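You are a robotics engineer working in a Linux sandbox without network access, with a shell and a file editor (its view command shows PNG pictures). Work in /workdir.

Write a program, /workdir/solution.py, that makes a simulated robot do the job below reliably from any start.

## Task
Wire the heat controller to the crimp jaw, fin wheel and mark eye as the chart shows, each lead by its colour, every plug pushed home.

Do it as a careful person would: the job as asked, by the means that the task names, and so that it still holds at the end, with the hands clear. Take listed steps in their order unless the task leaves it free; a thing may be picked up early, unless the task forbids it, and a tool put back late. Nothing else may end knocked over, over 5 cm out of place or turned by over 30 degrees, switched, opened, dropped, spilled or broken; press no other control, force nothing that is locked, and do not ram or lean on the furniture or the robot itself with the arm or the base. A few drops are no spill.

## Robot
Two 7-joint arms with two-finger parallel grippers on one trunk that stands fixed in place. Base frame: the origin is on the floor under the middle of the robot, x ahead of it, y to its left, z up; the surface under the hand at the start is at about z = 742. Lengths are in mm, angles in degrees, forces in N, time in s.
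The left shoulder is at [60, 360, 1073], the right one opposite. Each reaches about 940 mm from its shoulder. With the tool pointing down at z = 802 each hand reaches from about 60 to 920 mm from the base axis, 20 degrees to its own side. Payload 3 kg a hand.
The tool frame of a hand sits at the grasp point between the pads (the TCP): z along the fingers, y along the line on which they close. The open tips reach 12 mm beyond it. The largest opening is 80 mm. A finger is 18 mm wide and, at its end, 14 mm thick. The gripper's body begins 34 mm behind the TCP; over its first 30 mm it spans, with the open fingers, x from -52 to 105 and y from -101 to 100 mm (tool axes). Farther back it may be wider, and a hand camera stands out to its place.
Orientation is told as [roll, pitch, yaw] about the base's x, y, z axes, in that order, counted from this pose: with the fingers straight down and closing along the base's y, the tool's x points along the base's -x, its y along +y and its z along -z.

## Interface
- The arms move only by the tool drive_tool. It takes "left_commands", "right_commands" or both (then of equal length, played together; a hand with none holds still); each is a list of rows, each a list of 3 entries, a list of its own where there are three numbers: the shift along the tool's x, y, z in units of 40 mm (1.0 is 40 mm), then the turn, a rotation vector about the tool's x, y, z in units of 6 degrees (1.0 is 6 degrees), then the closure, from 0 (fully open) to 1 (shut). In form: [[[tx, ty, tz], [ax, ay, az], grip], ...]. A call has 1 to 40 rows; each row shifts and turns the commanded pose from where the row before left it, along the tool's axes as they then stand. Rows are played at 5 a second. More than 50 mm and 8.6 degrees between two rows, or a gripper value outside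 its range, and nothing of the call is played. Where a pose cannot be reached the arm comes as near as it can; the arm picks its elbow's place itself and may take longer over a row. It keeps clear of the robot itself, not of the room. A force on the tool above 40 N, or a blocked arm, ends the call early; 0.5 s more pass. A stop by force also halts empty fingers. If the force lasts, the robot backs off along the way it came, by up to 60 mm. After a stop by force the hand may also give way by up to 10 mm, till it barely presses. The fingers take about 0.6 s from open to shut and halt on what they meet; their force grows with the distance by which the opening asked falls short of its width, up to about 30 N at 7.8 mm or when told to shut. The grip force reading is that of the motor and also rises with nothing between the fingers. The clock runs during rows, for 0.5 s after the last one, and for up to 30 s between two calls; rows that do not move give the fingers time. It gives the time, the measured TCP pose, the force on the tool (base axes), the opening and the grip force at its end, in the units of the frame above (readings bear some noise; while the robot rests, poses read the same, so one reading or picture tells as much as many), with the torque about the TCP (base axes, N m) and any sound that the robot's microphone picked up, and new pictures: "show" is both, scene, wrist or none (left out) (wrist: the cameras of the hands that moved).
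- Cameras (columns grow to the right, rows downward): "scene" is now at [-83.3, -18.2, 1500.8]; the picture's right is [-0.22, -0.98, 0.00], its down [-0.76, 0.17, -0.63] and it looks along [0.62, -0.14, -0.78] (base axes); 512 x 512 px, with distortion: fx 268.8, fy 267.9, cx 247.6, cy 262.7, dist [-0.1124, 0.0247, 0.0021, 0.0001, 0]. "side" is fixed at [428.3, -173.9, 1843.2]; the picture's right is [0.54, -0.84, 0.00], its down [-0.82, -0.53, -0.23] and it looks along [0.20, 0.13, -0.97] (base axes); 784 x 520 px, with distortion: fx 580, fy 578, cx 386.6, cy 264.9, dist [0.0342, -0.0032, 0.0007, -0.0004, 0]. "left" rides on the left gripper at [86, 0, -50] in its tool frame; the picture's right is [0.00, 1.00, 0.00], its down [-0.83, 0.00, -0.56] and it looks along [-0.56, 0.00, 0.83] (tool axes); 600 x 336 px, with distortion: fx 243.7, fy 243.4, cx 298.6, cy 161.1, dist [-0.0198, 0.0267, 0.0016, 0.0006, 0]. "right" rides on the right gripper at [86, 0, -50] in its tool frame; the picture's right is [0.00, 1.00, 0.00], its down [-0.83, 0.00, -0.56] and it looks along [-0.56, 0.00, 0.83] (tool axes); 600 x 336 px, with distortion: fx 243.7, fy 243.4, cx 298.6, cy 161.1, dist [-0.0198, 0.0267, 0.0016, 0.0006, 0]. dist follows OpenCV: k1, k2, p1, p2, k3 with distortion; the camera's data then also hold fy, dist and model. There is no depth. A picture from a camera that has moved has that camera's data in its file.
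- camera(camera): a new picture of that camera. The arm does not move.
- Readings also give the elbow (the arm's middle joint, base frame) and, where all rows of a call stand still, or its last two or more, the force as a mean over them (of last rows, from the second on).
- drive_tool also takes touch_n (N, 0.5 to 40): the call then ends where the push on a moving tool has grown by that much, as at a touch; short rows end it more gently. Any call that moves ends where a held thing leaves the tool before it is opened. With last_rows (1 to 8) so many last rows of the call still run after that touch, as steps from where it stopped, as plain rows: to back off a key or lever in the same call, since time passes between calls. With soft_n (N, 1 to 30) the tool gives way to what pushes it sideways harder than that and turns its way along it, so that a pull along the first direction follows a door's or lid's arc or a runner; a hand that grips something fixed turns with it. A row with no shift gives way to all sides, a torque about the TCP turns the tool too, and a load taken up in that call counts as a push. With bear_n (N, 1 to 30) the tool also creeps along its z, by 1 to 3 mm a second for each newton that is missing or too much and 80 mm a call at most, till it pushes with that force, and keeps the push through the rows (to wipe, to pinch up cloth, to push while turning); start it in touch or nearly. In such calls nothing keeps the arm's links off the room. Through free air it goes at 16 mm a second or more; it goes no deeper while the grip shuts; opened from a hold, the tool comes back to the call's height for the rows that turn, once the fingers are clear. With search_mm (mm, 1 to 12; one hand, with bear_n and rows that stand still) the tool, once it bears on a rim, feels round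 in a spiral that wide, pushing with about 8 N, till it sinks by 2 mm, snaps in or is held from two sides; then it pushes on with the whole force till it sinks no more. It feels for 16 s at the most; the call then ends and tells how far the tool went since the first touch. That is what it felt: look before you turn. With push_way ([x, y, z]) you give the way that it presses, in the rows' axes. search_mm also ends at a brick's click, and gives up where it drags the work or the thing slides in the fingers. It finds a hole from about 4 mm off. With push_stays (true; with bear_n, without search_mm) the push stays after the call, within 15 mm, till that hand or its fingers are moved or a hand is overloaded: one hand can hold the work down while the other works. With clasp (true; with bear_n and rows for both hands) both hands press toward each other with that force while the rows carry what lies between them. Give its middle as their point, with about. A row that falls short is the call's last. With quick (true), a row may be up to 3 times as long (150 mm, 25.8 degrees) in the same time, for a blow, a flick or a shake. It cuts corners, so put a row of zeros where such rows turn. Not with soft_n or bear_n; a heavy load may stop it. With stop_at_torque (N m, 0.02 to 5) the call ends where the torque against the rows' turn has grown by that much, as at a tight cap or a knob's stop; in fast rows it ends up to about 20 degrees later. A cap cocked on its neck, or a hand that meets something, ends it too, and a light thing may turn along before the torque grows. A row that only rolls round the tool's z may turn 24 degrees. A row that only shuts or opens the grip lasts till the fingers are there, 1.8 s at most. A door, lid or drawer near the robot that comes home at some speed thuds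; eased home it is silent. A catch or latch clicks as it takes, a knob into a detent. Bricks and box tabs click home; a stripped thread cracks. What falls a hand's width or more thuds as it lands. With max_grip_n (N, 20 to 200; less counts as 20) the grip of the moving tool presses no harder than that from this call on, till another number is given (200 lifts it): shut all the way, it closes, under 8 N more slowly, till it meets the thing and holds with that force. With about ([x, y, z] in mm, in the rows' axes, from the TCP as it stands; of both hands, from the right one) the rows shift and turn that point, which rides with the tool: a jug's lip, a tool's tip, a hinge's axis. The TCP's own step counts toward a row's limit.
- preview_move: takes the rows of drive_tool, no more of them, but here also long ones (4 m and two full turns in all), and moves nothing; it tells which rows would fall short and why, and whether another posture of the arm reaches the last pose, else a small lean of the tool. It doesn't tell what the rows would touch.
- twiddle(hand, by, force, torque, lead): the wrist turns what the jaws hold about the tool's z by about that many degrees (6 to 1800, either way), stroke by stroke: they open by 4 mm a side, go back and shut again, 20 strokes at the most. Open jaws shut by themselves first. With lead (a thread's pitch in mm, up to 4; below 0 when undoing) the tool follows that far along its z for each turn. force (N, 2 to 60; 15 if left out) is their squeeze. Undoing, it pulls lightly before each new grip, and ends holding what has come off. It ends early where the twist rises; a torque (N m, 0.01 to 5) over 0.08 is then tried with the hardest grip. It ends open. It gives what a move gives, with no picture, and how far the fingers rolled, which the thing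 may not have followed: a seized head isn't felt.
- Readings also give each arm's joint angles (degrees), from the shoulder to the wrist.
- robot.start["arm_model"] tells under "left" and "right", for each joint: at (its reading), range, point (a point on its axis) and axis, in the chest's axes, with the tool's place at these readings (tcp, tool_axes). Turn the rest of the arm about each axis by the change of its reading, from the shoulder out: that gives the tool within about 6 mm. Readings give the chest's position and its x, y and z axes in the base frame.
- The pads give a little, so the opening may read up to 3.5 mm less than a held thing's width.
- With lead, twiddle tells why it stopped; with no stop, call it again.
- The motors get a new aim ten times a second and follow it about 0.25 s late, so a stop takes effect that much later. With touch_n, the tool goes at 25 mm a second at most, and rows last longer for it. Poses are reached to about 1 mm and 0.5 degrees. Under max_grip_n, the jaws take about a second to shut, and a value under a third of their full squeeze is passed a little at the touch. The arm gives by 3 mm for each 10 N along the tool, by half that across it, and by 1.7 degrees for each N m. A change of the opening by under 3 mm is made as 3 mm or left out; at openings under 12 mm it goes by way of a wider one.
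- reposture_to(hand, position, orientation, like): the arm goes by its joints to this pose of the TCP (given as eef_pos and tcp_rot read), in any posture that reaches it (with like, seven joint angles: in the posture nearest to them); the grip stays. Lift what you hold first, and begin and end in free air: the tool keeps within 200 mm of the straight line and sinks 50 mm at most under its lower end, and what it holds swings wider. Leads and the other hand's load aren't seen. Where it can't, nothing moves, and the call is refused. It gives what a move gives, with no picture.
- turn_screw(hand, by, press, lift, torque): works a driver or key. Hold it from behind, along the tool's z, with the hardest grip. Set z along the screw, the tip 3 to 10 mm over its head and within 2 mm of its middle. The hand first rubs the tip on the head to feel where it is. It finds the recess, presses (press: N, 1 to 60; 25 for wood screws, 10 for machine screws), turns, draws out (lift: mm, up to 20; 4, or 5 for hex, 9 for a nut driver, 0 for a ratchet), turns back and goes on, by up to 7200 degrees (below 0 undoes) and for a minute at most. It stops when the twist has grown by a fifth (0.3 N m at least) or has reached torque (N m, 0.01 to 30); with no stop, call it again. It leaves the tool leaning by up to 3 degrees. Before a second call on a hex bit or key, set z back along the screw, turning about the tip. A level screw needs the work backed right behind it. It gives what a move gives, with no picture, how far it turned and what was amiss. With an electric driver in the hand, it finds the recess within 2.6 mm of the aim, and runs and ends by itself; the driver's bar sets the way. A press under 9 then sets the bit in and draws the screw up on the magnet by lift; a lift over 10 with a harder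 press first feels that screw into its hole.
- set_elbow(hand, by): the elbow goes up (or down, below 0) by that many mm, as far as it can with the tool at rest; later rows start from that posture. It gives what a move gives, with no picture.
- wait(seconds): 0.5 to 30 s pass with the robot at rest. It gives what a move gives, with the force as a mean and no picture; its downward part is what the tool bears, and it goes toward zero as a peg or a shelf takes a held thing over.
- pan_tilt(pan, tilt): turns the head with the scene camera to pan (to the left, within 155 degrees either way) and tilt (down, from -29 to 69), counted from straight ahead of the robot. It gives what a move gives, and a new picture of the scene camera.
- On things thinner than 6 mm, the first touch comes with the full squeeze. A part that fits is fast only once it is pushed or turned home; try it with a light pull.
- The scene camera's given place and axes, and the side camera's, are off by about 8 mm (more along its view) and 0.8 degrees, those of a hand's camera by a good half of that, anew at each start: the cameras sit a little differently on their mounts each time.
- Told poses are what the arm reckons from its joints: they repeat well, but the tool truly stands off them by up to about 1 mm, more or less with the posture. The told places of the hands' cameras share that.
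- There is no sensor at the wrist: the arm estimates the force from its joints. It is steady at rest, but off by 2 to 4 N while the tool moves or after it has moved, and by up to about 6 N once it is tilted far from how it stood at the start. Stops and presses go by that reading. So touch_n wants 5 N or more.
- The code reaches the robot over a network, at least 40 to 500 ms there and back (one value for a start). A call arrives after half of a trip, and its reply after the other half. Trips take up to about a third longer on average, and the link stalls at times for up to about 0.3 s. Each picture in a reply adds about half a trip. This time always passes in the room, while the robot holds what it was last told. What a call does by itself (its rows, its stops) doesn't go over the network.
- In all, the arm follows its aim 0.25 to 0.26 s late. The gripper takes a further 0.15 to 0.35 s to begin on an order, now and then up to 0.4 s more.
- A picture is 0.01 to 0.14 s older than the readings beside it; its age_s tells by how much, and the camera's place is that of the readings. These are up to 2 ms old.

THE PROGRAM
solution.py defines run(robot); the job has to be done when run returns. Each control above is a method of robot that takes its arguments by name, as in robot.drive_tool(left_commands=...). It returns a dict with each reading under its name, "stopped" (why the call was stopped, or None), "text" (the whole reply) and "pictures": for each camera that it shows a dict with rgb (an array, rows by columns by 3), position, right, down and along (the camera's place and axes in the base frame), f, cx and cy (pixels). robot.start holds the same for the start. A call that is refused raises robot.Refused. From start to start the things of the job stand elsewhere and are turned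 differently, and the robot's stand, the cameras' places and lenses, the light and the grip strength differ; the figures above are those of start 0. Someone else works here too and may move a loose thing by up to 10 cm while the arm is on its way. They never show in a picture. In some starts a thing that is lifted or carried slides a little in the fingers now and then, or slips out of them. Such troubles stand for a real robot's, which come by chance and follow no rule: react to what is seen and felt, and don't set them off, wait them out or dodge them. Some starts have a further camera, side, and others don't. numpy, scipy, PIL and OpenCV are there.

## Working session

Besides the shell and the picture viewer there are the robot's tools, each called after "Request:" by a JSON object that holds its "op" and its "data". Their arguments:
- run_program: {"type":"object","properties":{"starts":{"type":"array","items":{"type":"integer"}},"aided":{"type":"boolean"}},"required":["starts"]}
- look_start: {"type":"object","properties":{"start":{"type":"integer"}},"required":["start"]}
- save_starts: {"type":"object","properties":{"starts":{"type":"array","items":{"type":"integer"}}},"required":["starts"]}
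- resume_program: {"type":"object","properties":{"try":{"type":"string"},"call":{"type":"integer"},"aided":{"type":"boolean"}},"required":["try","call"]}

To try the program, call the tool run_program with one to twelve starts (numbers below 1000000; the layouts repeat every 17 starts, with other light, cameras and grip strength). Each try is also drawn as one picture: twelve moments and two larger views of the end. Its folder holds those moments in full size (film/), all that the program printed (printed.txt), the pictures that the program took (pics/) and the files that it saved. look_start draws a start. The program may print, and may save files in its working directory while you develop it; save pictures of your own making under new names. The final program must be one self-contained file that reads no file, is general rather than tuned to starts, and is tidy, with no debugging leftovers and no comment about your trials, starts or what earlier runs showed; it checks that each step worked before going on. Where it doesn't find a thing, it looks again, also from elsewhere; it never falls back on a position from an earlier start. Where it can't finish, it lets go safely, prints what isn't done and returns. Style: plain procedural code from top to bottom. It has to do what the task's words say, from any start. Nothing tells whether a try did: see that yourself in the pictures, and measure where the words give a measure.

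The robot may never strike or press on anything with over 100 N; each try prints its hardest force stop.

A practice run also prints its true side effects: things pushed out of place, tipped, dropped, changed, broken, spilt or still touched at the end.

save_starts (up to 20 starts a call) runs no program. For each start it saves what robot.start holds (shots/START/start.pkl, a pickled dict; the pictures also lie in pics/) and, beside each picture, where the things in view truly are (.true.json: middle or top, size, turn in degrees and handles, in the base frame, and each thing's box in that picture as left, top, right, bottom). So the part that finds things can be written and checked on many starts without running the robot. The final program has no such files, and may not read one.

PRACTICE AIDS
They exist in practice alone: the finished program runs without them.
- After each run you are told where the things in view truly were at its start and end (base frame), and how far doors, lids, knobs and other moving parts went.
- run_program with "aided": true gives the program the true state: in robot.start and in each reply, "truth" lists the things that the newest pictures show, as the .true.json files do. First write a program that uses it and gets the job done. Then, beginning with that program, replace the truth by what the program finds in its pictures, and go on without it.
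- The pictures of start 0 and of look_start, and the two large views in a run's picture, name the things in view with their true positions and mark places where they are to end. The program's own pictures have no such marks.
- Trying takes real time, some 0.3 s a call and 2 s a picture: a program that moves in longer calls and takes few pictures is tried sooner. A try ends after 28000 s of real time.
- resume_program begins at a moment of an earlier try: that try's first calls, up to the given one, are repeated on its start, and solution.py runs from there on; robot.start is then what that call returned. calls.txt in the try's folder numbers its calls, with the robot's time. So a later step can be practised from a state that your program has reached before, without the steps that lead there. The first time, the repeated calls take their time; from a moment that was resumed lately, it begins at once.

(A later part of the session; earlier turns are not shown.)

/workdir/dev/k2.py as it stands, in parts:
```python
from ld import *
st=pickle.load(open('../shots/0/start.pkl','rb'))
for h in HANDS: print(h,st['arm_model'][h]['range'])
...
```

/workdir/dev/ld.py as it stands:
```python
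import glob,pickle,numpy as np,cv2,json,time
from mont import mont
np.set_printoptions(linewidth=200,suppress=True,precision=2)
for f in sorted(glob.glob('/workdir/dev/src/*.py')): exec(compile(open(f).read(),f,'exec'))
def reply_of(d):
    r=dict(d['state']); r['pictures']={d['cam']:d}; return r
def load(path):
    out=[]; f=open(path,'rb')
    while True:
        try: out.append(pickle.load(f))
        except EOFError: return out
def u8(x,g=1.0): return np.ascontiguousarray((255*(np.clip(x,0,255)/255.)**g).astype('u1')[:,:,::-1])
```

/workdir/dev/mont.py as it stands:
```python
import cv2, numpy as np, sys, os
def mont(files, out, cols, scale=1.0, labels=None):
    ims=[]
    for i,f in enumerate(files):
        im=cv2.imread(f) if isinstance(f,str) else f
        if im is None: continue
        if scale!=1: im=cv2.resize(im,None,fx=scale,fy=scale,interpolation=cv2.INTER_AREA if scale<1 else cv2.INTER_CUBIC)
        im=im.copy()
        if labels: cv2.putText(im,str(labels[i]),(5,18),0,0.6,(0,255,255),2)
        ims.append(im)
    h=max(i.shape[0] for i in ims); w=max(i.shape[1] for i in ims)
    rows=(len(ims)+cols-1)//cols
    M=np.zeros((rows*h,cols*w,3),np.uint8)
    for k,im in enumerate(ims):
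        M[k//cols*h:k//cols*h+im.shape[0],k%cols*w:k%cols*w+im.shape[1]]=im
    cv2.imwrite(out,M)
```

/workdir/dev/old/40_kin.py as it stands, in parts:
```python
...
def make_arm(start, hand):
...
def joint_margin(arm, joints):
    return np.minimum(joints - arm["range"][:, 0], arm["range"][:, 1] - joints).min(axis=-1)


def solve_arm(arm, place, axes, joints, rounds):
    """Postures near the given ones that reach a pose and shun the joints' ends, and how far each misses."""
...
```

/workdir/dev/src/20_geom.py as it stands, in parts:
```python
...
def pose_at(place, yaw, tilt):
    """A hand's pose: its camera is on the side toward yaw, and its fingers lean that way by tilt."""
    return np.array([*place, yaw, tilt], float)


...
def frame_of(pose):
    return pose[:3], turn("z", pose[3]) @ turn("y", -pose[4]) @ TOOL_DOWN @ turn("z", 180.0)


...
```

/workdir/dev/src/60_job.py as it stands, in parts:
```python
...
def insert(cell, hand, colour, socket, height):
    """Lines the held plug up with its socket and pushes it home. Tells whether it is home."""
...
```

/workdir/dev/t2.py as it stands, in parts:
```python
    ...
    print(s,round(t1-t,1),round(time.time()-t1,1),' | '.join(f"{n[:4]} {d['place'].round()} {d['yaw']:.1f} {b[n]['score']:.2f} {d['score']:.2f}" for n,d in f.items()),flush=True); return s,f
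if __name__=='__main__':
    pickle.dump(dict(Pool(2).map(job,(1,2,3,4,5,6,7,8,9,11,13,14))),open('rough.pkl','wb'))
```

Request:
{"op": "run_program", "data": {"starts": [2,6], "aided": true}}

```text
start 2: the program ran to its end; ended at 437 s after 238 calls; force stops 0; side effects: none; picture: runs/007_start2/film.png
truly, at the start (base frame, mm): green lead middle [602.0, 57.0, 734.0]; green plug middle [729.0, 96.0, 738.0], turned -91.0 degrees; green plug middle [728.0, 16.0, 738.0], turned -91.0 degrees; red lead middle [545.0, 142.0, 734.0]; red plug middle [632.0, 242.0, 738.0], turned -44.0 degrees; red plug middle [677.0, 160.0, 738.0], turned -67.0 degrees; yellow lead middle [508.0, -498.0, 734.0]; yellow plug middle [653.0, -461.0, 738.0], turned -88.0 degrees; yellow plug middle [609.0, -568.0, 738.0], turned -92.0 degrees; blue lead middle [549.0, -146.0, 734.0]; blue plug middle [643.0, -54.0, 738.0], turned -65.0 degrees; blue plug middle [693.0, -171.0, 738.0], turned -87.0 degrees; orange lead middle [519.0, -235.0, 734.0]; orange plug middle [646.0, -208.0, 738.0], turned -88.0 degrees; orange plug middle [642.0, -248.0, 738.0], turned -80.0 degrees
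truly, at the end (base frame, mm): green lead middle [629.0, 25.0, 752.0]; green plug middle [749.0, 102.0, 775.0], turned -90.0 degrees; green plug middle [749.0, -52.0, 775.0], turned -90.0 degrees; red lead middle [640.0, 30.0, 757.0]; red plug middle [749.0, 154.0, 775.0], turned -90.0 degrees; red plug middle [748.0, -97.0, 775.0], turned -90.0 degrees; yellow lead middle [678.0, -325.0, 771.0]; yellow plug middle [748.0, -142.0, 776.0], turned -90.0 degrees; yellow plug middle [748.0, -507.0, 775.0], turned -91.0 degrees; blue lead middle [634.0, -295.0, 757.0]; blue plug middle [749.0, -187.0, 775.0], turned -90.0 degrees; blue plug middle [748.0, -403.0, 776.0], turned -90.0 degrees; orange lead middle [626.0, -292.0, 753.0]; orange plug middle [748.0, -232.0, 775.0], turned -90.0 degrees; orange plug middle [748.0, -351.0, 775.0], turned -90.0 degrees
10 seated; pl:gL+ pl:gR+ pl:rL+ pl:oR+ pl:oR+ pl:bR+ pl:bR+ pl:yR+ pl:yR+ sh:rL+ pl:rL- pl:rL+

start 6: the program ran to its end; ended at 800 s after 423 calls; force stops 0; side effects: none; picture: runs/007_start6/film.png
truly, at the start (base frame, mm): green lead middle [534.0, 94.0, 734.0]; green plug middle [658.0, 52.0, 737.0], turned -125.0 degrees; green plug middle [612.0, -12.0, 738.0], turned -127.0 degrees; red lead middle [449.0, 95.0, 733.0]; red plug middle [566.0, 153.0, 737.0], turned -80.0 degrees; red plug middle [582.0, 74.0, 737.0], turned -80.0 degrees; yellow lead middle [364.0, -448.0, 733.0]; yellow plug middle [490.0, -373.0, 737.0], turned -73.0 degrees; yellow plug middle [486.0, -491.0, 737.0], turned -83.0 degrees; blue lead middle [578.0, -51.0, 733.0]; blue plug middle [722.0, 1.0, 737.0], turned -76.0 degrees; blue plug middle [672.0, -119.0, 737.0], turned -106.0 degrees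; orange lead middle [512.0, -368.0, 733.0]; orange plug middle [617.0, -287.0, 737.0], turned -70.0 degrees; orange plug middle [644.0, -363.0, 737.0], turned -70.0 degrees
truly, at the end (base frame, mm): green lead middle [627.0, 65.0, 753.0]; green plug middle [759.0, 116.0, 775.0], turned -101.0 degrees; green plug middle [730.0, -35.0, 776.0], turned -101.0 degrees; red lead middle [637.0, 64.0, 754.0]; red plug middle [767.0, 167.0, 775.0], turned -100.0 degrees; red plug middle [720.0, -79.0, 775.0], turned -101.0 degrees; yellow lead middle [382.0, -378.0, 733.0]; yellow plug middle [504.0, -262.0, 738.0], turned -62.0 degrees; yellow plug middle [491.0, -487.0, 737.0], turned -106.0 degrees; blue lead middle [570.0, -261.0, 760.0]; blue plug middle [704.0, -167.0, 775.0], turned -101.0 degrees; blue plug middle [664.0, -380.0, 775.0], turned -101.0 degrees; orange lead middle [564.0, -262.0, 753.0]; orange plug middle [696.0, -212.0, 775.0], turned -101.0 degrees; orange plug middle [674.0, -329.0, 775.0], turned -101.0 degrees
Not done: the yellow lead is not plugged into controller 3.
Not done: the yellow lead is not plugged into mark eye signal.
8 seated; pl:gL+ pl:rR+ pl:rL+ pl:oR+ pl:oR+ pl:bR+ pl:bR+ sh:yR+ sh:yR+ sh:gR- sh:yR+ sh:gR+ pl:gR+ sh:yR+ sh:yR+ sh:yR+ sh:yR+ sh:yR+ sh:yR+ sh:yR+ sh:yR+ sh:yR+ sh:yR+ sh:yR+ sh:yR+
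```

View /workdir/runs/007_start2/film.png

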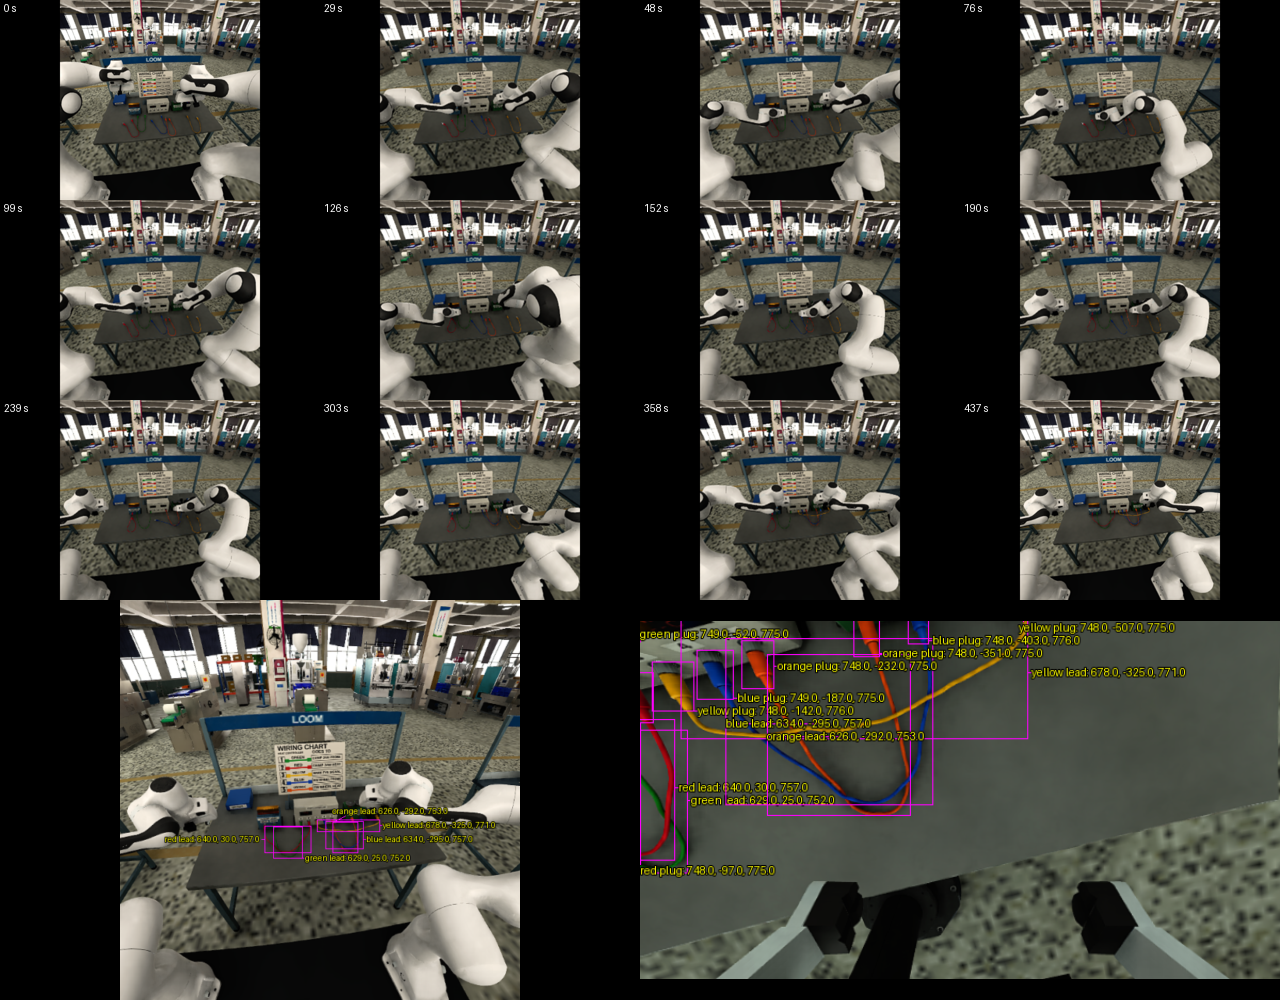

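```bash
cd /workdir/runs/007_start2; head -62 trace.txt | cut -c1-250; tail -1 trace.txt
```

```text
 > find_devices 
   # 1 drive 2.6 l [480.1,40.0,1000.1,179.9,-20.1] F[1.5,2.1,-0.5] o80.2 J[24,-4,15,139,-23,30,57] r [479.7,-400.1,1000.0,-180.0,-20.0] F[0.2,0.1,1.5] o80.2 J[-2,-23,-5,161,1,22,-7]
   # 2 drive 6.1 l [479.9,300.7,1000.0,179.9,-20.1] F[1.0,0.7,-0.2] o80.2 J[15,-23,-9,161,-14,22,19] r [480.1,-129.6,1000.4,-180.0,-20.0] F[0.4,-0.6,-0.9] o80.2 J[1,-14,30,150,-7,25,37]
   # 3 drive 12.9 l [627.7,-12.8,924.0,179.2,-22.2] F[1.6,2.9,0.0] o80.2 J[28,26,6,110,-32,28,59] r [623.3,-472.6,923.9,179.7,-21.9] F[-0.4,-1.4,-0.4] o80.2 J[-18,12,8,136,13,11,-23]
   # 4 drive 15.8 l [629.3,157.3,923.7,179.2,-22.2] F[1.0,0.6,0.6] o80.2 J[13,16,5,129,-28,16,43] r [625.4,-272.7,923.7,179.4,-21.9] F[1.1,-1.8,-0.3] o80.2 J[12,11,-4,137,-13,11,21]
 < find_devices True cpu7.5
 > take_posture  left [637.0, 46.8, 969.9, -0.3, 30.0]
   # 5 repos 22.6 l [636.9,46.6,970.2,-0.3,30.0] F[1.4,-0.7,-1.0] o80.2 J[-37,55,81,114,-92,61,-98]
 < take_posture True cpu0.0
 > take_posture  right [634.7, -363.2, 969.9, -0.3, 30.0]
   # 6 reposture_to REFUSED it found no way there; nothing moved
   # 7 repos 27.4 r [634.5,-362.9,970.1,-0.4,29.9] F[1.8,-0.6,0.5] o80.2 J[-66,14,61,137,-50,10,-142]
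 < take_posture True cpu0.0
 # 8 drive 29.2 l [637.5,47.0,944.6,-0.2,21.9] F[1.1,1.8,-0.8] o80.2 J[-35,58,79,111,-86,64,-103] r [634.8,-362.8,945.0,-0.3,22.3] F[2.6,-0.7,-1.3] o80.2 J[-65,20,61,133,-47,20,-146]
 > merge_sights 
 < merge_sights sight(g<728,16,-1;1.31> g<729,96,-1;1.29> y<652,-461,2;1.30> o<642,-247,10;1.30> b<643,-54,24;1.30> r<678,161,23;1.29> o<647,-207,2;1.29> b<694,-170,3;1.30> r<633,242,45;1.26> y<608,-567,-2;1.27>) cpu0.0
 > choose_plug 
 < choose_plug [g<729,96,-1;1.29>,[crimp jaw,probe]] cpu0.1
 # 9 drive 31.6 r [560.2,-400.0,988.9,-15.1,22.4] F[1.9,-1.3,-0.2] o80.2 J[-119,18,111,146,-49,26,-133]
 > look_closely  left g<729,96,-1;1.29>
   # 10 drive 33.6 l [667.8,96.2,844.7,-0.2,36.2] F[0.8,1.7,1.5] o80.2 J[-36,63,66,114,-115,52,-88]
 < look_closely [sight(g<727,15,-1;1.33> g<729,96,-1;1.33> r<677,160,23;1.32> b<642,-54,24;1.32>),g<729,96,-1;1.33>] cpu0.2
 # 11 preview every row is in reach
 > plug_in  left g<729,96,-1;1.33> [crimp jaw,probe]
   > take  left g<729,96,-1;1.33> [722.0, 96.0, 745.9, -0.7, 45.0] 21.00
     # 12 drive 37.0 l [722.6,96.0,771.6,-0.5,45.1] F[0.8,2.0,1.2] o20.9 J[-28,73,58,101,-134,49,-80]
     # 13 drive 38.0 l [721.3,95.8,762.5,-1.4,45.1] F[-0.3,2.7,0.8] o20.9 J[-28,73,57,101,-135,48,-80]
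     > lower_fingers  left [721.3, 95.8, 745.9, -1.4, 45.0] True
       # 14 drive 40.5 l [721.3,95.4,745.9,-1.4,45.1] F[0.7,3.0,1.1] o20.9 J[-26,75,56,99,-136,47,-79] stopped in row 9 (left hand): the force on the tool changed by as much as was asked; the commanded pose now lies on the row's line, as far along as
       # 15 drive 41.3 l [721.6,96.4,747.0,-1.4,45.1] F[0.3,2.4,0.6] o20.9 J[-27,74,56,99,-136,47,-79]
     < lower_fingers True cpu0.0
     # 16 drive 42.5 l [721.5,96.3,747.0,-1.4,45.1] F[0.2,2.7,-0.1] o13.7 J[-26,74,56,99,-136,48,-79]
       true in hand green plug [7.5, 0.1, -9.0] yaw 0 tilt 90
     # 17 drive 43.3 l [721.5,96.3,747.0,-1.4,45.1] F[0.3,2.8,0.0] o13.7 J[-26,74,56,99,-136,48,-79]
       true in hand green plug [7.5, 0.1, -9.0] yaw 0 tilt 90
   < take 13.70 cpu0.1
   # 18 drive 46.1 l [691.3,101.3,785.4,-0.1,44.9] F[0.8,2.2,0.4] o13.7 J[-30,67,58,109,-133,50,-76]
     true in hand green plug [7.7, 0.3, -9.4] yaw 0 tilt 90
   > insert  left green [crimp jaw,probe] 785.00
     > held_tip  left view green
     < held_tip 34.25 cpu0.0
     > find_socket  view [crimp jaw,probe] [765.2, 100.5, 776.0]
     < find_socket [765.2, 101.5, 776.0] cpu0.1
     # 19 drive 48.5 l [725.6,102.0,784.3,-0.2,44.9] F[-1.0,2.1,0.9] o13.7 J[-28,70,58,102,-131,48,-80]
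       true in hand green plug [7.4, -0.0, -9.3] yaw 0 tilt 90
     > push_home  left [731.0, 101.5, 785.7, -0.3, 45.0]
       # 20 drive 49.9 l [732.4,101.6,785.1,-0.2,44.7] F[-2.5,2.8,-1.0] o13.7 J[-28,70,57,100,-130,48,-81]
         true in hand green plug [7.6, -0.4, -9.1] yaw 0 tilt 89
       # 21 drive 50.9 l [734.1,101.7,785.2,-0.2,44.6] F[-6.2,1.9,-1.7] o13.7 J[-28,71,57,100,-130,47,-82]
         true in hand green plug [7.9, -0.3, -9.2] yaw 0 tilt 89
       # 22 drive 51.9 l [736.1,101.5,785.4,-0.2,44.5] F[-8.7,2.6,-1.5] o13.7 J[-27,71,57,99,-130,47,-82]
         true in hand green plug [7.9, -0.5, -9.4] yaw 0 tilt 89
       # 23 drive 52.9 l [737.0,101.6,785.4,-0.2,44.5] F[-12.3,3.8,-0.5] o13.7 J[-27,71,57,99,-129,47,-82]
         true in hand green plug [7.0, -0.4, -9.4] yaw 0 tilt 89
       # 24 drive 53.9 l [739.5,101.5,785.2,-0.1,44.6] F[-15.4,5.6,1.5] o13.7 J[-27,71,57,98,-129,47,-82]
         true in hand green plug [7.5, -0.5, -9.2] yaw 0 tilt 89
       # 25 drive 55.0 l [741.3,101.5,785.4,0.0,44.4] F[-15.1,5.7,-0.9] o13.7 J[-27,71,57,98,-129,47,-83] heard: snap
         true in hand green plug [7.7, -0.5, -9.4] yaw 0 tilt 89
     < push_home True cpu0.0
     # 26 drive 55.8 l [741.3,101.6,785.4,-0.2,44.6] F[-6.3,1.9,-1.8] o13.7 J[-27,72,58,98,-130,47,-83]
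       true in hand green plug [7.7, -0.4, -9.4] yaw 0 tilt 89
   < insert True cpu0.1
 {devices:{controller:[765.9, -143.9, 774.1],crimp jaw:[765.4, 126.5, 775.2],fin wheel:[764.0, -378.9, 775.4],mark eye:[764.7, -509.1, 774.6]},yaw:-0.32,bench:731.60,felt:{left:731.40,right:731.80},mount:{right:[-2.9, -0.3, 6.4],left:[1.2, 4.2, -8.3]},colours:{left:[[52.79999923706055, 62.400001525878906, 63.79999923706055],-3.00],right:[[65.80000305175781, 70.19999694824219, 60.20000076293945],-4.50]}}
```

```bash
cd /workdir/runs; n=$(grep -n "> shift_plug" 007_start2/trace.txt | head -1 | cut -d: -f1); sed -n "$((n-7)),$((n+62))p" 007_start2/trace.txt | cut -c1-190 | grep -v "> held_tip\|> find_socket\|> merge\|> choose"
```

```text
 < choose_plug [r<705,155,27;1.18>,[controller,2]] cpu0.0
 # 197 drive 359.7 r [559.5,-400.8,991.4,-15.3,22.1] F[0.7,0.3,-0.7] o79.4 J[-99,63,101,142,-85,65,-116]
 > look_closely  left r<705,155,27;1.18>
   # 198 drive 361.9 l [645.0,150.5,847.4,-0.2,36.4] F[-0.5,1.1,1.5] o79.4 J[-42,54,63,122,-115,44,-84]
 < look_closely [sight(r<704,156,29;1.24>),r<704,156,29;1.24>] cpu0.1
 > free_spot  r<705,155,27;1.18>
 < free_spot [667.6, 155.1, 738.6] cpu0.0
 > shift_plug  left r<704,156,29;1.24> [667.6, 155.1, 738.6]
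   # 199 preview every row is in reach
   > take  left r<704,156,29;1.24> [667.2, 136.6, 746.1, 28.9, 20.0] 15.00 {place:[667.2, 136.6, 738.6],yaw:28.90,distance:42.00}
     # 200 drive 366.2 l [668.8,136.8,773.6,29.1,20.3] F[1.1,0.9,1.0] o14.8 J[-30,65,59,105,-94,59,-75]
     # 201 drive 367.4 l [667.0,136.5,761.9,29.0,19.9] F[1.1,0.3,1.2] o14.8 J[-29,66,58,104,-94,59,-75]
     > lower_fingers  left [667.3, 136.3, 746.1, 28.9, 20.0] True
       # 202 drive 369.8 l [667.6,136.9,745.4,29.0,19.9] F[1.9,2.2,0.5] o14.8 J[-28,67,56,103,-95,57,-75] stopped in row 8 (left hand): the force on the tool changed by as much as was asked;
       # 203 drive 370.6 l [667.2,135.7,745.5,29.0,19.9] F[1.8,3.7,0.0] o14.8 J[-28,67,56,104,-96,57,-74]
     < lower_fingers True cpu0.0
     # 204 drive 371.8 l [667.5,136.1,745.4,28.9,19.9] F[1.8,3.4,0.0] o3.0 J[-28,67,56,104,-96,57,-74]
     # 205 drive 372.6 l [667.5,136.1,745.4,28.9,19.9] F[1.8,3.4,0.1] o3.0 J[-28,67,56,104,-96,57,-74]
   < take 3.00 cpu0.2
   # 206 drive 377.4 l [625.0,154.5,759.5,-0.2,19.9] F[0.1,1.8,1.2] o3.0 J[-38,63,57,116,-101,45,-98]
   > lay_down  left
     # 207 drive 378.8 l [625.6,154.9,747.0,-0.2,19.9] F[0.4,2.8,0.9] o3.0 J[-38,65,56,115,-103,45,-97]
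     # 208 drive 380.0 l [625.6,155.1,747.0,-0.2,19.9] F[0.4,2.9,1.1] o22.0 J[-38,65,56,115,-103,45,-97]
     # 209 drive 382.0 l [624.7,155.4,825.5,-0.2,19.9] F[2.2,2.5,-0.4] o22.0 J[-43,57,64,120,-93,47,-102]
   < lay_down None cpu0.0
 < shift_plug True cpu0.3
 # 210 drive 385.5 l [636.1,46.7,946.2,-0.4,21.9] F[1.0,2.1,0.1] o79.8 J[-33,51,74,111,-80,57,-104] r [634.6,-363.4,946.1,-0.8,21.7] F[0.5,-0.1,0.6] o79.4 J[-82,66,88,129,-90,60,-128]
 < merge_sights sight(r<679,143,-5;1.29>) cpu0.0
 < choose_plug [r<679,143,-5;1.29>,[controller,2]] cpu0.0
 # 211 drive 387.6 r [559.7,-400.3,991.5,-15.4,22.2] F[1.9,-1.5,-2.5] o79.4 J[-100,63,101,142,-85,64,-116]
 > look_closely  left r<679,143,-5;1.29>
   # 212 drive 389.9 l [617.5,143.8,846.0,-0.6,35.9] F[0.4,0.9,0.9] o79.8 J[-42,51,64,126,-115,44,-80]
 < look_closely [sight(r<678,143,-5;1.33>),r<678,143,-5;1.33>] cpu0.1
 # 213 preview every row is in reach
 > plug_in  left r<678,143,-5;1.33> [controller,2]
   > take  left r<678,143,-5;1.33> [671.9, 143.2, 747.6, -4.8, 45.0] 21.00
     # 214 drive 393.2 l [671.1,142.9,773.2,-4.8,45.1] F[0.4,2.5,0.1] o20.9 J[-35,64,55,114,-139,43,-73]
   < take None cpu0.1
   # 215 drive 394.2 l [671.1,142.9,773.3,-4.8,45.1] F[0.4,2.4,0.1] o20.9 J[-35,64,55,114,-139,43,-73]
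   # 216 drive 395.9 l [671.4,142.8,825.6,-4.9,45.1] F[0.5,2.6,-1.3] o20.9 J[-38,57,58,117,-132,42,-76]
 < plug_in False cpu0.1
 # 217 drive 399.6 l [636.2,47.6,946.2,-0.2,22.2] F[1.1,2.8,0.5] o79.4 J[-32,49,72,112,-78,55,-104] r [634.4,-363.6,946.3,-0.5,21.8] F[2.3,-0.6,-1.9] o79.4 J[-82,66,88,129,-89,59,-128]
 < merge_sights sight(r<684,136,-8;1.29>) cpu0.0
 < choose_plug [r<684,136,-8;1.29>,[controller,2]] cpu0.0
 # 218 drive 401.9 r [559.3,-400.6,991.8,-15.1,22.1] F[2.3,-2.4,0.6] o79.4 J[-100,63,101,142,-85,64,-116]
 > look_closely  left r<684,136,-8;1.29>
   # 219 drive 403.9 l [622.0,137.8,845.9,-0.4,36.2] F[1.2,3.3,-2.0] o79.4 J[-39,49,62,124,-114,42,-79]
 < look_closely [sight(r<684,137,-8;1.33>),r<684,137,-8;1.33>] cpu0.1
 # 220 preview every row is in reach
 > plug_in  left r<684,137,-8;1.33> [controller,2]
   > take  left r<684,137,-8;1.33> [677.4, 137.5, 747.6, -8.0, 45.0] 21.00
     # 221 drive 407.1 l [677.1,136.7,773.1,-7.9,45.0] F[0.0,3.4,1.9] o21.3 J[-33,63,53,112,-138,39,-74]
     # 222 drive 408.0 l [676.9,136.5,764.5,-8.5,45.0] F[0.1,1.4,1.8] o21.3 J[-33,64,53,111,-140,39,-75]
     > lower_fingers  left [677.1, 137.3, 747.6, -8.2, 45.0] False
       # 223 drive 409.9 l [677.2,136.7,746.3,-8.5,45.0] F[-0.4,2.1,1.0] o21.3 J[-32,66,51,110,-142,39,-74]
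     < lower_fingers True cpu0.0
     # 224 drive 411.1 l [677.3,136.7,746.5,-8.5,45.0] F[-0.3,2.1,1.0] o13.7 J[-32,66,52,110,-142,39,-74]
       true in hand red plug [7.7, -0.4, -8.5] yaw 0 tilt 90
     # 225 drive 411.9 l [677.3,136.7,746.5,-8.5,45.0] F[-0.4,2.0,1.1] o13.7 J[-32,66,52,110,-142,39,-74]
       true in hand red plug [7.7, -0.4, -8.5] yaw 0 tilt 90
   < take 13.70 cpu0.1
   # 226 drive 416.7 l [690.7,-99.2,785.9,-0.6,45.0] F[1.7,1.7,-0.5] o13.7 J[-1,76,57,84,-122,57,-79]
     true in hand red plug [7.3, -0.3, -8.9] yaw 1 tilt 90
   > insert  left red [controller,2] 784.50
     < held_tip 34.75 cpu0.0
```

```bash
cd /workdir/runs; grep -n "preview\|choose_plug \[\|shift_plug\|reach\|REFUSED" 007_start6/trace.txt | grep -v "every row" | cut -c1-330 | head -36
```

```text
17: < choose_plug [g<658,54,-35;1.29>,[crimp jaw,probe]] cpu0.1
69: < choose_plug [r<595,75,1;1.28>,[controller,2]] cpu0.1
121: < choose_plug [r<615,196,43;1.26>,[crimp jaw,heat]] cpu0.1
172: < choose_plug [o<642,-362,21;1.32>,[fin wheel,heat]] cpu0.1
227: < choose_plug [o<615,-285,7;1.29>,[controller,5]] cpu0.1
280: < choose_plug [b<673,-118,-17;1.30>,[fin wheel,probe]] cpu0.1
331: < choose_plug [b<626,-152,25;1.29>,[controller,4]] cpu0.0
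382: < choose_plug [y<487,-490,-16;1.28>,[mark eye,signal]] cpu0.0
387: # 155 preview right hand would fall short: row 4 (row 4: joint 5 at its end (1 is at the shoulder); short by 9.0 mm and 0.0 degrees; another posture of the arm reaches the last pose)
390: > shift_plug  right y<487,-489,-17;1.33> [488.3, -487.5, 737.3]
411: < shift_plug True cpu0.2
416: < choose_plug [y<489,-487,-16;1.27>,[mark eye,signal]] cpu0.0
421: # 169 preview right hand would fall short: row 4 (row 4: joint 5 at its end (1 is at the shoulder); short by 8.0 mm and 0.0 degrees; another posture of the arm reaches the last pose)
424: > shift_plug  right y<489,-487,-16;1.33> [488.3, -487.5, 737.3]
445: < shift_plug True cpu0.2
450: < choose_plug [g<623,2,-60;1.28>,[controller,1]] cpu0.0
457: > shift_plug  right g<622,0,-60;1.33> [656.9, 30.1, 737.3]
468: < shift_plug False cpu0.3
473: < choose_plug [y<488,-486,-16;1.28>,[mark eye,signal]] cpu0.0
478: # 192 preview right hand would fall short: row 4 (row 4: joint 5 at its end (1 is at the shoulder); short by 7.0 mm and 0.0 degrees; another posture of the arm reaches the last pose)
481: > shift_plug  right y<488,-487,-16;1.33> [488.3, -487.5, 737.3]
502: < shift_plug True cpu0.2
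507: < choose_plug [g<624,1,-62;1.28>,[controller,1]] cpu0.0
514: > shift_plug  right g<622,1,-61;1.33> [656.9, 30.1, 737.3]
515:   # 206 preview right hand would fall short: row 7, 8, 9, 10, 11, 12, 13, 14, 15, 16 (row 7: joint 2, 7 at its end (1 is at the shoulder); short by 8.0 mm and 12.0 degrees; another posture of the arm reaches the last pose)
516:   # 207 preview right hand would fall short: row 7, 8, 9, 10, 11, 12, 13, 14, 15, 16 (row 7: joint 7 at its end (1 is at the shoulder); short by 4.0 mm and 7.0 degrees; another posture of the arm reaches the last pose)
534: < shift_plug True cpu0.3
539: < choose_plug [g<649,7,-24;1.30>,[controller,1]] cpu0.0
592: < choose_plug [y<489,-487,-16;1.27>,[mark eye,signal]] cpu0.0
597: # 243 preview right hand would fall short: row 4 (row 4: joint 5 at its end (1 is at the shoulder); short by 10.0 mm and 0.0 degrees; another posture of the arm reaches the last pose)
600: > shift_plug  right y<489,-487,-17;1.33> [488.3, -487.5, 737.3]
621: < shift_plug True cpu0.2
626: < choose_plug [y<489,-487,-16;1.26>,[mark eye,signal]] cpu0.0
631: # 257 preview right hand would fall short: row 4 (row 4: joint 5 at its end (1 is at the shoulder); short by 11.0 mm and 0.0 degrees; another posture of the arm reaches the last pose)
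634: > shift_plug  right y<488,-487,-17;1.32> [488.3, -487.5, 737.3]
655: < shift_plug True cpu0.2
```

```bash
cd /workdir/dev; sed -n 383,392p ../runs/007_start6/trace.txt | cut -c1-200; cat > k3.py <<'E'
from ld import *
exec(open('old/40_kin.py').read())
st=pickle.load(open('../shots/0/start.pkl','rb')); arm=make_arm(st,'right')
rng=np.random.default_rng(0); lo,hi=arm['range'].T
def sols(pose,n=400):
    p,R=frame_of(pose); q=rng.uniform(lo,hi,(n,7)); q[:,1]=np.abs(q[:,1])
    q,e=solve_arm(arm,p,R,q,40); q=q[(e<0.5)&(q[:,1]>0)]; return q
if __name__=='__main__':
  for yaw in (-35,0,35):
    print('yaw',yaw)
    for x in (480,530,580,700):
        o=f'x{x} '
        for y in (-650,-500,-350,-100):
            q=sols(pose_at((x,y,755),yaw,45)); m=joint_margin(arm,q); B=(q[:,4]<-20)&(q[:,2]>0)
            o+=(f"{m[B].max():3.0f}{str(q[B][m[B].argmax()].round().astype(int).tolist()).replace(' ',''):32s}" if B.any() else ' --'+' '*32)+f"({m[~B].max() if (~B).any() else -1:2.0f}) "
        print(o)
E
python k3.py
```

```text
 # 153 drive 268.3 l [560.2,400.9,989.4,15.0,22.1] F[0.8,1.5,0.1] o79.7 J[-102,50,100,142,-78,53,-118]
 > look_closely  right y<487,-490,-16;1.28>
   # 154 drive 271.0 r [426.5,-477.7,845.9,-10.4,35.9] F[0.6,-0.9,1.6] o79.6 J[-120,46,76,159,-140,27,-92]
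 < look_closely [sight(y<487,-489,-17;1.33>),y<487,-489,-17;1.33>] cpu0.1
 # 155 preview right hand would fall short: row 4 (row 4: joint 5 at its end (1 is at the shoulder); short by 9.0 mm and 0.0 degrees; another posture of the arm reaches the last pose)
 > free_spot  y<487,-490,-16;1.28>
 < free_spot [488.3, -487.5, 737.3] cpu0.0
 > shift_plug  right y<487,-489,-17;1.33> [488.3, -487.5, 737.3]
   # 156 preview every row is in reach
   > take  right y<487,-489,-17;1.33> [482.1, -487.9, 743.4, -16.5, 0.0] 21.00 {place:[482.1, -487.9, 737.3],yaw:-16.54,distance:5.00}
yaw -35
x480   5[-109,63,57,136,-159,40,-75]    ( 5)  11[-71,36,45,148,-153,47,-35]     ( 7)  27[6,24,1,147,-130,39,-10]        (30)  43[27,32,14,131,-90,50,-25]       (43) 
x530  10[-98,62,55,129,-154,39,-72]     ( 8)  16[-64,39,42,140,-148,44,-38]     (12)  35[3,27,3,139,-127,37,-16]        (36)  50[27,35,10,124,-90,47,-30]       (50) 
x580  15[-90,64,54,122,-149,39,-74]     (11)  21[-54,40,37,131,-143,40,-39]     (17)  40[3,31,1,131,-124,33,-21]        (40)  57[21,40,13,117,-91,48,-35]       (57) 
x700  30[-53,56,29,96,-134,22,-62]      (24)  36[-17,45,4,105,-128,21,-37]      (36)  53[0,43,2,109,-111,28,-39]        (55)  49[26,50,1,96,-80,40,-51]         (49) 
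yaw 0
x480  24[-114,75,53,125,-140,9,-133]    (37)   6[-115,81,56,143,-158,30,-116]   (13)  --                                (-1)  32[22,30,13,136,-132,38,-21]      (32) 
x530  24[-105,74,53,118,-140,8,-127]    (37)   8[-104,79,58,135,-156,29,-109]   (14)   2[-78,63,57,143,-162,43,-73]     ( 1)  32[16,33,14,129,-132,35,-27]      (31) 
x580  26[-95,73,52,110,-137,7,-123]     (38)  11[-94,76,58,127,-153,27,-105]    (16)   7[-72,64,57,135,-157,40,-75]     ( 6)  32[16,37,12,121,-132,31,-31]      (32) 
x700  29[-66,70,37,87,-120,-4,-120]     (49)  23[-73,76,56,105,-141,21,-106]    (25)  18[-55,65,51,111,-146,30,-79]     (17)  42[19,49,1,97,-122,17,-43]        (42) 
yaw 35
x480  --                                (47)  23[-93,62,39,134,-105,-10,-179]   (34)  19[-97,80,52,141,-145,17,-141]    (29)   4[-49,69,58,139,-160,39,-84]     ( 5) 
x530  --                                (53)  19[-82,64,42,117,-142,-14,-132]   (42)  21[-87,78,54,133,-143,14,-136]    (33)   9[-51,77,60,131,-155,37,-96]     (10) 
x580  --                                (59)  16[-71,63,37,109,-133,-17,-134]   (49)  24[-78,75,54,124,-139,9,-133]     (37)  12[-43,72,57,121,-152,29,-93]     (15) 
x700  --                                (47)   3[-80,87,59,106,-75,16,-206]     (54)  29[-53,70,42,101,-113,-4,-142]    (53)  27[-28,72,48,95,-137,13,-102]     (30) 
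```

```bash
cd /workdir/runs; n=$(grep -n "> plug_in  right y" 007_start2/trace.txt | tail -1 | cut -d: -f1); sed -n "$((n)),$((n+48))p" 007_start2/trace.txt | cut -c1-150 | grep "#" | sed 's/J\[.*\]//' ; grep -h -o "heard.*" 007_*/trace.txt | sort | uniq -c; n=$(grep -n "> shift_plug  right g" 007_start6/trace.txt | head -1 | cut -d: -f1);  sed -n "$((n)),$((n+11))p" 007_start6/trace.txt | cut -c1-220; grep -h "< held_tip" 007_*/trace.txt | awk '{printf $3" "}'; grep -h "find_socket" 007_*/trace.txt | grep -o "\[[0-9][^]]*\]" | paste - - | tr -d '[],' | awk '{printf "(%.1f %.1f) ",$4-$1,$5-$2}'
```

```text
     # 179 drive 328.7 r [677.3,-444.3,773.1,1.6,45.0] F[2.4,-1.3,-0.7] o20.5 
     # 180 drive 329.8 r [678.2,-444.6,764.5,1.7,45.0] F[1.0,-1.6,-0.9] o20.5 
       # 181 drive 331.6 r [678.4,-444.5,747.4,1.6,45.0] F[1.1,-1.4,-0.1] o20.5 
     # 182 drive 332.8 r [678.4,-444.5,747.4,1.6,45.0] F[1.1,-1.4,-0.1] o13.3 
     # 183 drive 333.6 r [678.4,-444.5,747.4,1.6,45.0] F[1.1,-1.4,-0.1] o13.3 
   # 184 drive 339.3 r [693.3,-143.2,785.2,-0.3,45.2] F[2.7,0.1,0.2] o13.3 
     # 185 drive 341.6 r [727.0,-144.0,785.1,-0.3,45.2] F[2.0,-1.4,-0.4] o13.3 
       # 186 drive 343.0 r [733.8,-143.0,785.5,-0.4,45.0] F[0.3,-2.3,-3.7] o13.3 
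       # 187 drive 344.0 r [735.3,-142.9,785.5,-0.3,45.0] F[-3.5,-3.5,-2.0] o13.3 
       # 188 drive 345.0 r [737.0,-143.0,785.4,-0.3,45.0] F[-3.5,-3.5,-1.6] o13.3 
       # 189 drive 346.0 r [738.3,-142.9,785.5,-0.3,44.9] F[-7.5,-3.4,-0.9] o13.3 
       # 190 drive 347.1 r [739.2,-143.0,785.5,-0.3,44.8] F[-11.9,-4.1,-0.9] o13.3 
       # 191 drive 348.1 r [742.0,-142.7,785.5,-0.3,44.8] F[-14.0,-6.3,0.2] o13.3 
       # 192 drive 349.1 r [743.6,-142.6,785.4,-0.3,44.8] F[-14.3,-5.3,0.3] o13.3  heard: snap
     # 193 drive 350.1 r [743.6,-142.6,785.3,-0.3,45.0] F[-4.7,-3.4,-0.8] o13.3 
   # 194 drive 351.8 r [743.6,-142.7,785.3,-0.2,45.0] F[1.5,-2.9,0.0] o26.2 
   # 195 drive 353.2 r [730.3,-142.9,826.9,-0.2,45.0] F[1.9,-0.1,-0.5] o26.2 
 # 196 drive 357.6 l [637.3,47.0,947.7,-0.2,22.3] F[0.5,1.4,0.1] o79.4  
 # 197 drive 359.7 r [559.5,-400.8,991.4,-15.3,22.1] F[0.7,0.3,-0.7] o79.4 
     18 heard: snap
 > shift_plug  right g<622,0,-60;1.33> [656.9, 30.1, 737.3]
   # 183 preview every row is in reach
   > take  right g<622,0,-60;1.33> [567.6, 108.7, 742.4, -85.0, 0.0] 15.00 {place:[567.6, 108.7, 737.3],yaw:-84.96,distance:122.00}
     # 184 drive 328.6 r [568.9,108.9,768.0,-85.0,-0.0] F[-0.5,-0.5,1.6] o15.5 J[3,66,51,87,-59,56,-23]
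     # 185 drive 329.6 r [568.0,109.4,760.2,-85.0,-0.0] F[-0.3,0.2,1.8] o15.5 J[4,67,50,86,-59,56,-23]
     > lower_fingers  right [566.7, 108.6, 742.4, -85.0, 0.0] True
       # 186 drive 331.5 r [567.8,108.5,745.9,-85.0,0.1] F[0.0,0.2,3.1] o15.5 J[4,68,49,86,-60,55,-23] stopped in row 7 (right hand): the force on the tool changed by as much as was asked; the commanded pose now lies on 
     < lower_fingers False cpu0.0
   < take None cpu0.2
   # 187 drive 332.3 r [567.8,108.6,746.0,-85.0,0.1] F[0.1,0.2,2.9] o15.5 J[4,68,49,86,-60,55,-23]
   # 188 drive 334.2 r [567.3,108.0,824.8,-85.0,-0.1] F[-0.6,-1.8,1.2] o15.5 J[1,60,54,89,-54,59,-25]
 < shift_plug False cpu0.3
34.25 34.25 35.00 34.50 34.25 33.25 32.25 33.00 32.00 34.75 33.50 34.25 34.00 34.25 35.00 34.50 34.75 35.75 (0.0 1.0) (-2.0 1.0) (-1.5 1.0) (-0.9 0.5) (-0.5 0.5) (-0.5 0.5) (-2.5 0.5) (-1.5 0.5) (-2.0 0.5) (-1.5 1.0) (-0.6 2.2) (-1.9 0.9) (0.3 1.9) (-2.2 1.4) (-2.8 1.5) (-2.8 1.1) (-2.8 1.5) (-1.8 1.3) 
```

```bash
cd /workdir/dev; cat > pics.py <<'E'
import sys
from ld import *
def shots(run):
    L=load(f'../runs/{run}/log.pk')
    for d in L: d['rgb']=cv2.imdecode(d['rgb'],1)
    return L
if __name__=='__main__':
    L=shots(sys.argv[1]); want=sys.argv[2:]
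    S=[d for d in L if str(d['n']) in want or f"{d['n']}{d['cam'][0]}" in want]
    mont([u8(d['rgb'],0.8) for d in S],'m1.png',3 if len(S)!=4 and len(S)>2 else 2,labels=[f"{d['n']}{d['cam'][0]}" for d in S])
E
python pics.py 007_start2 196 198 200 210l 212 214 219 237; python - <<'E'
import sys; sys.path.insert(0,'/workdir/dev')
import os; os.chdir('/workdir/dev')
from pics import *
print([d['n'] for d in shots('007_start2')][-14:])
E
```

```text
[196, 198, 200, 210, 210, 212, 214, 217, 217, 219, 221, 226, 237, 237]
```

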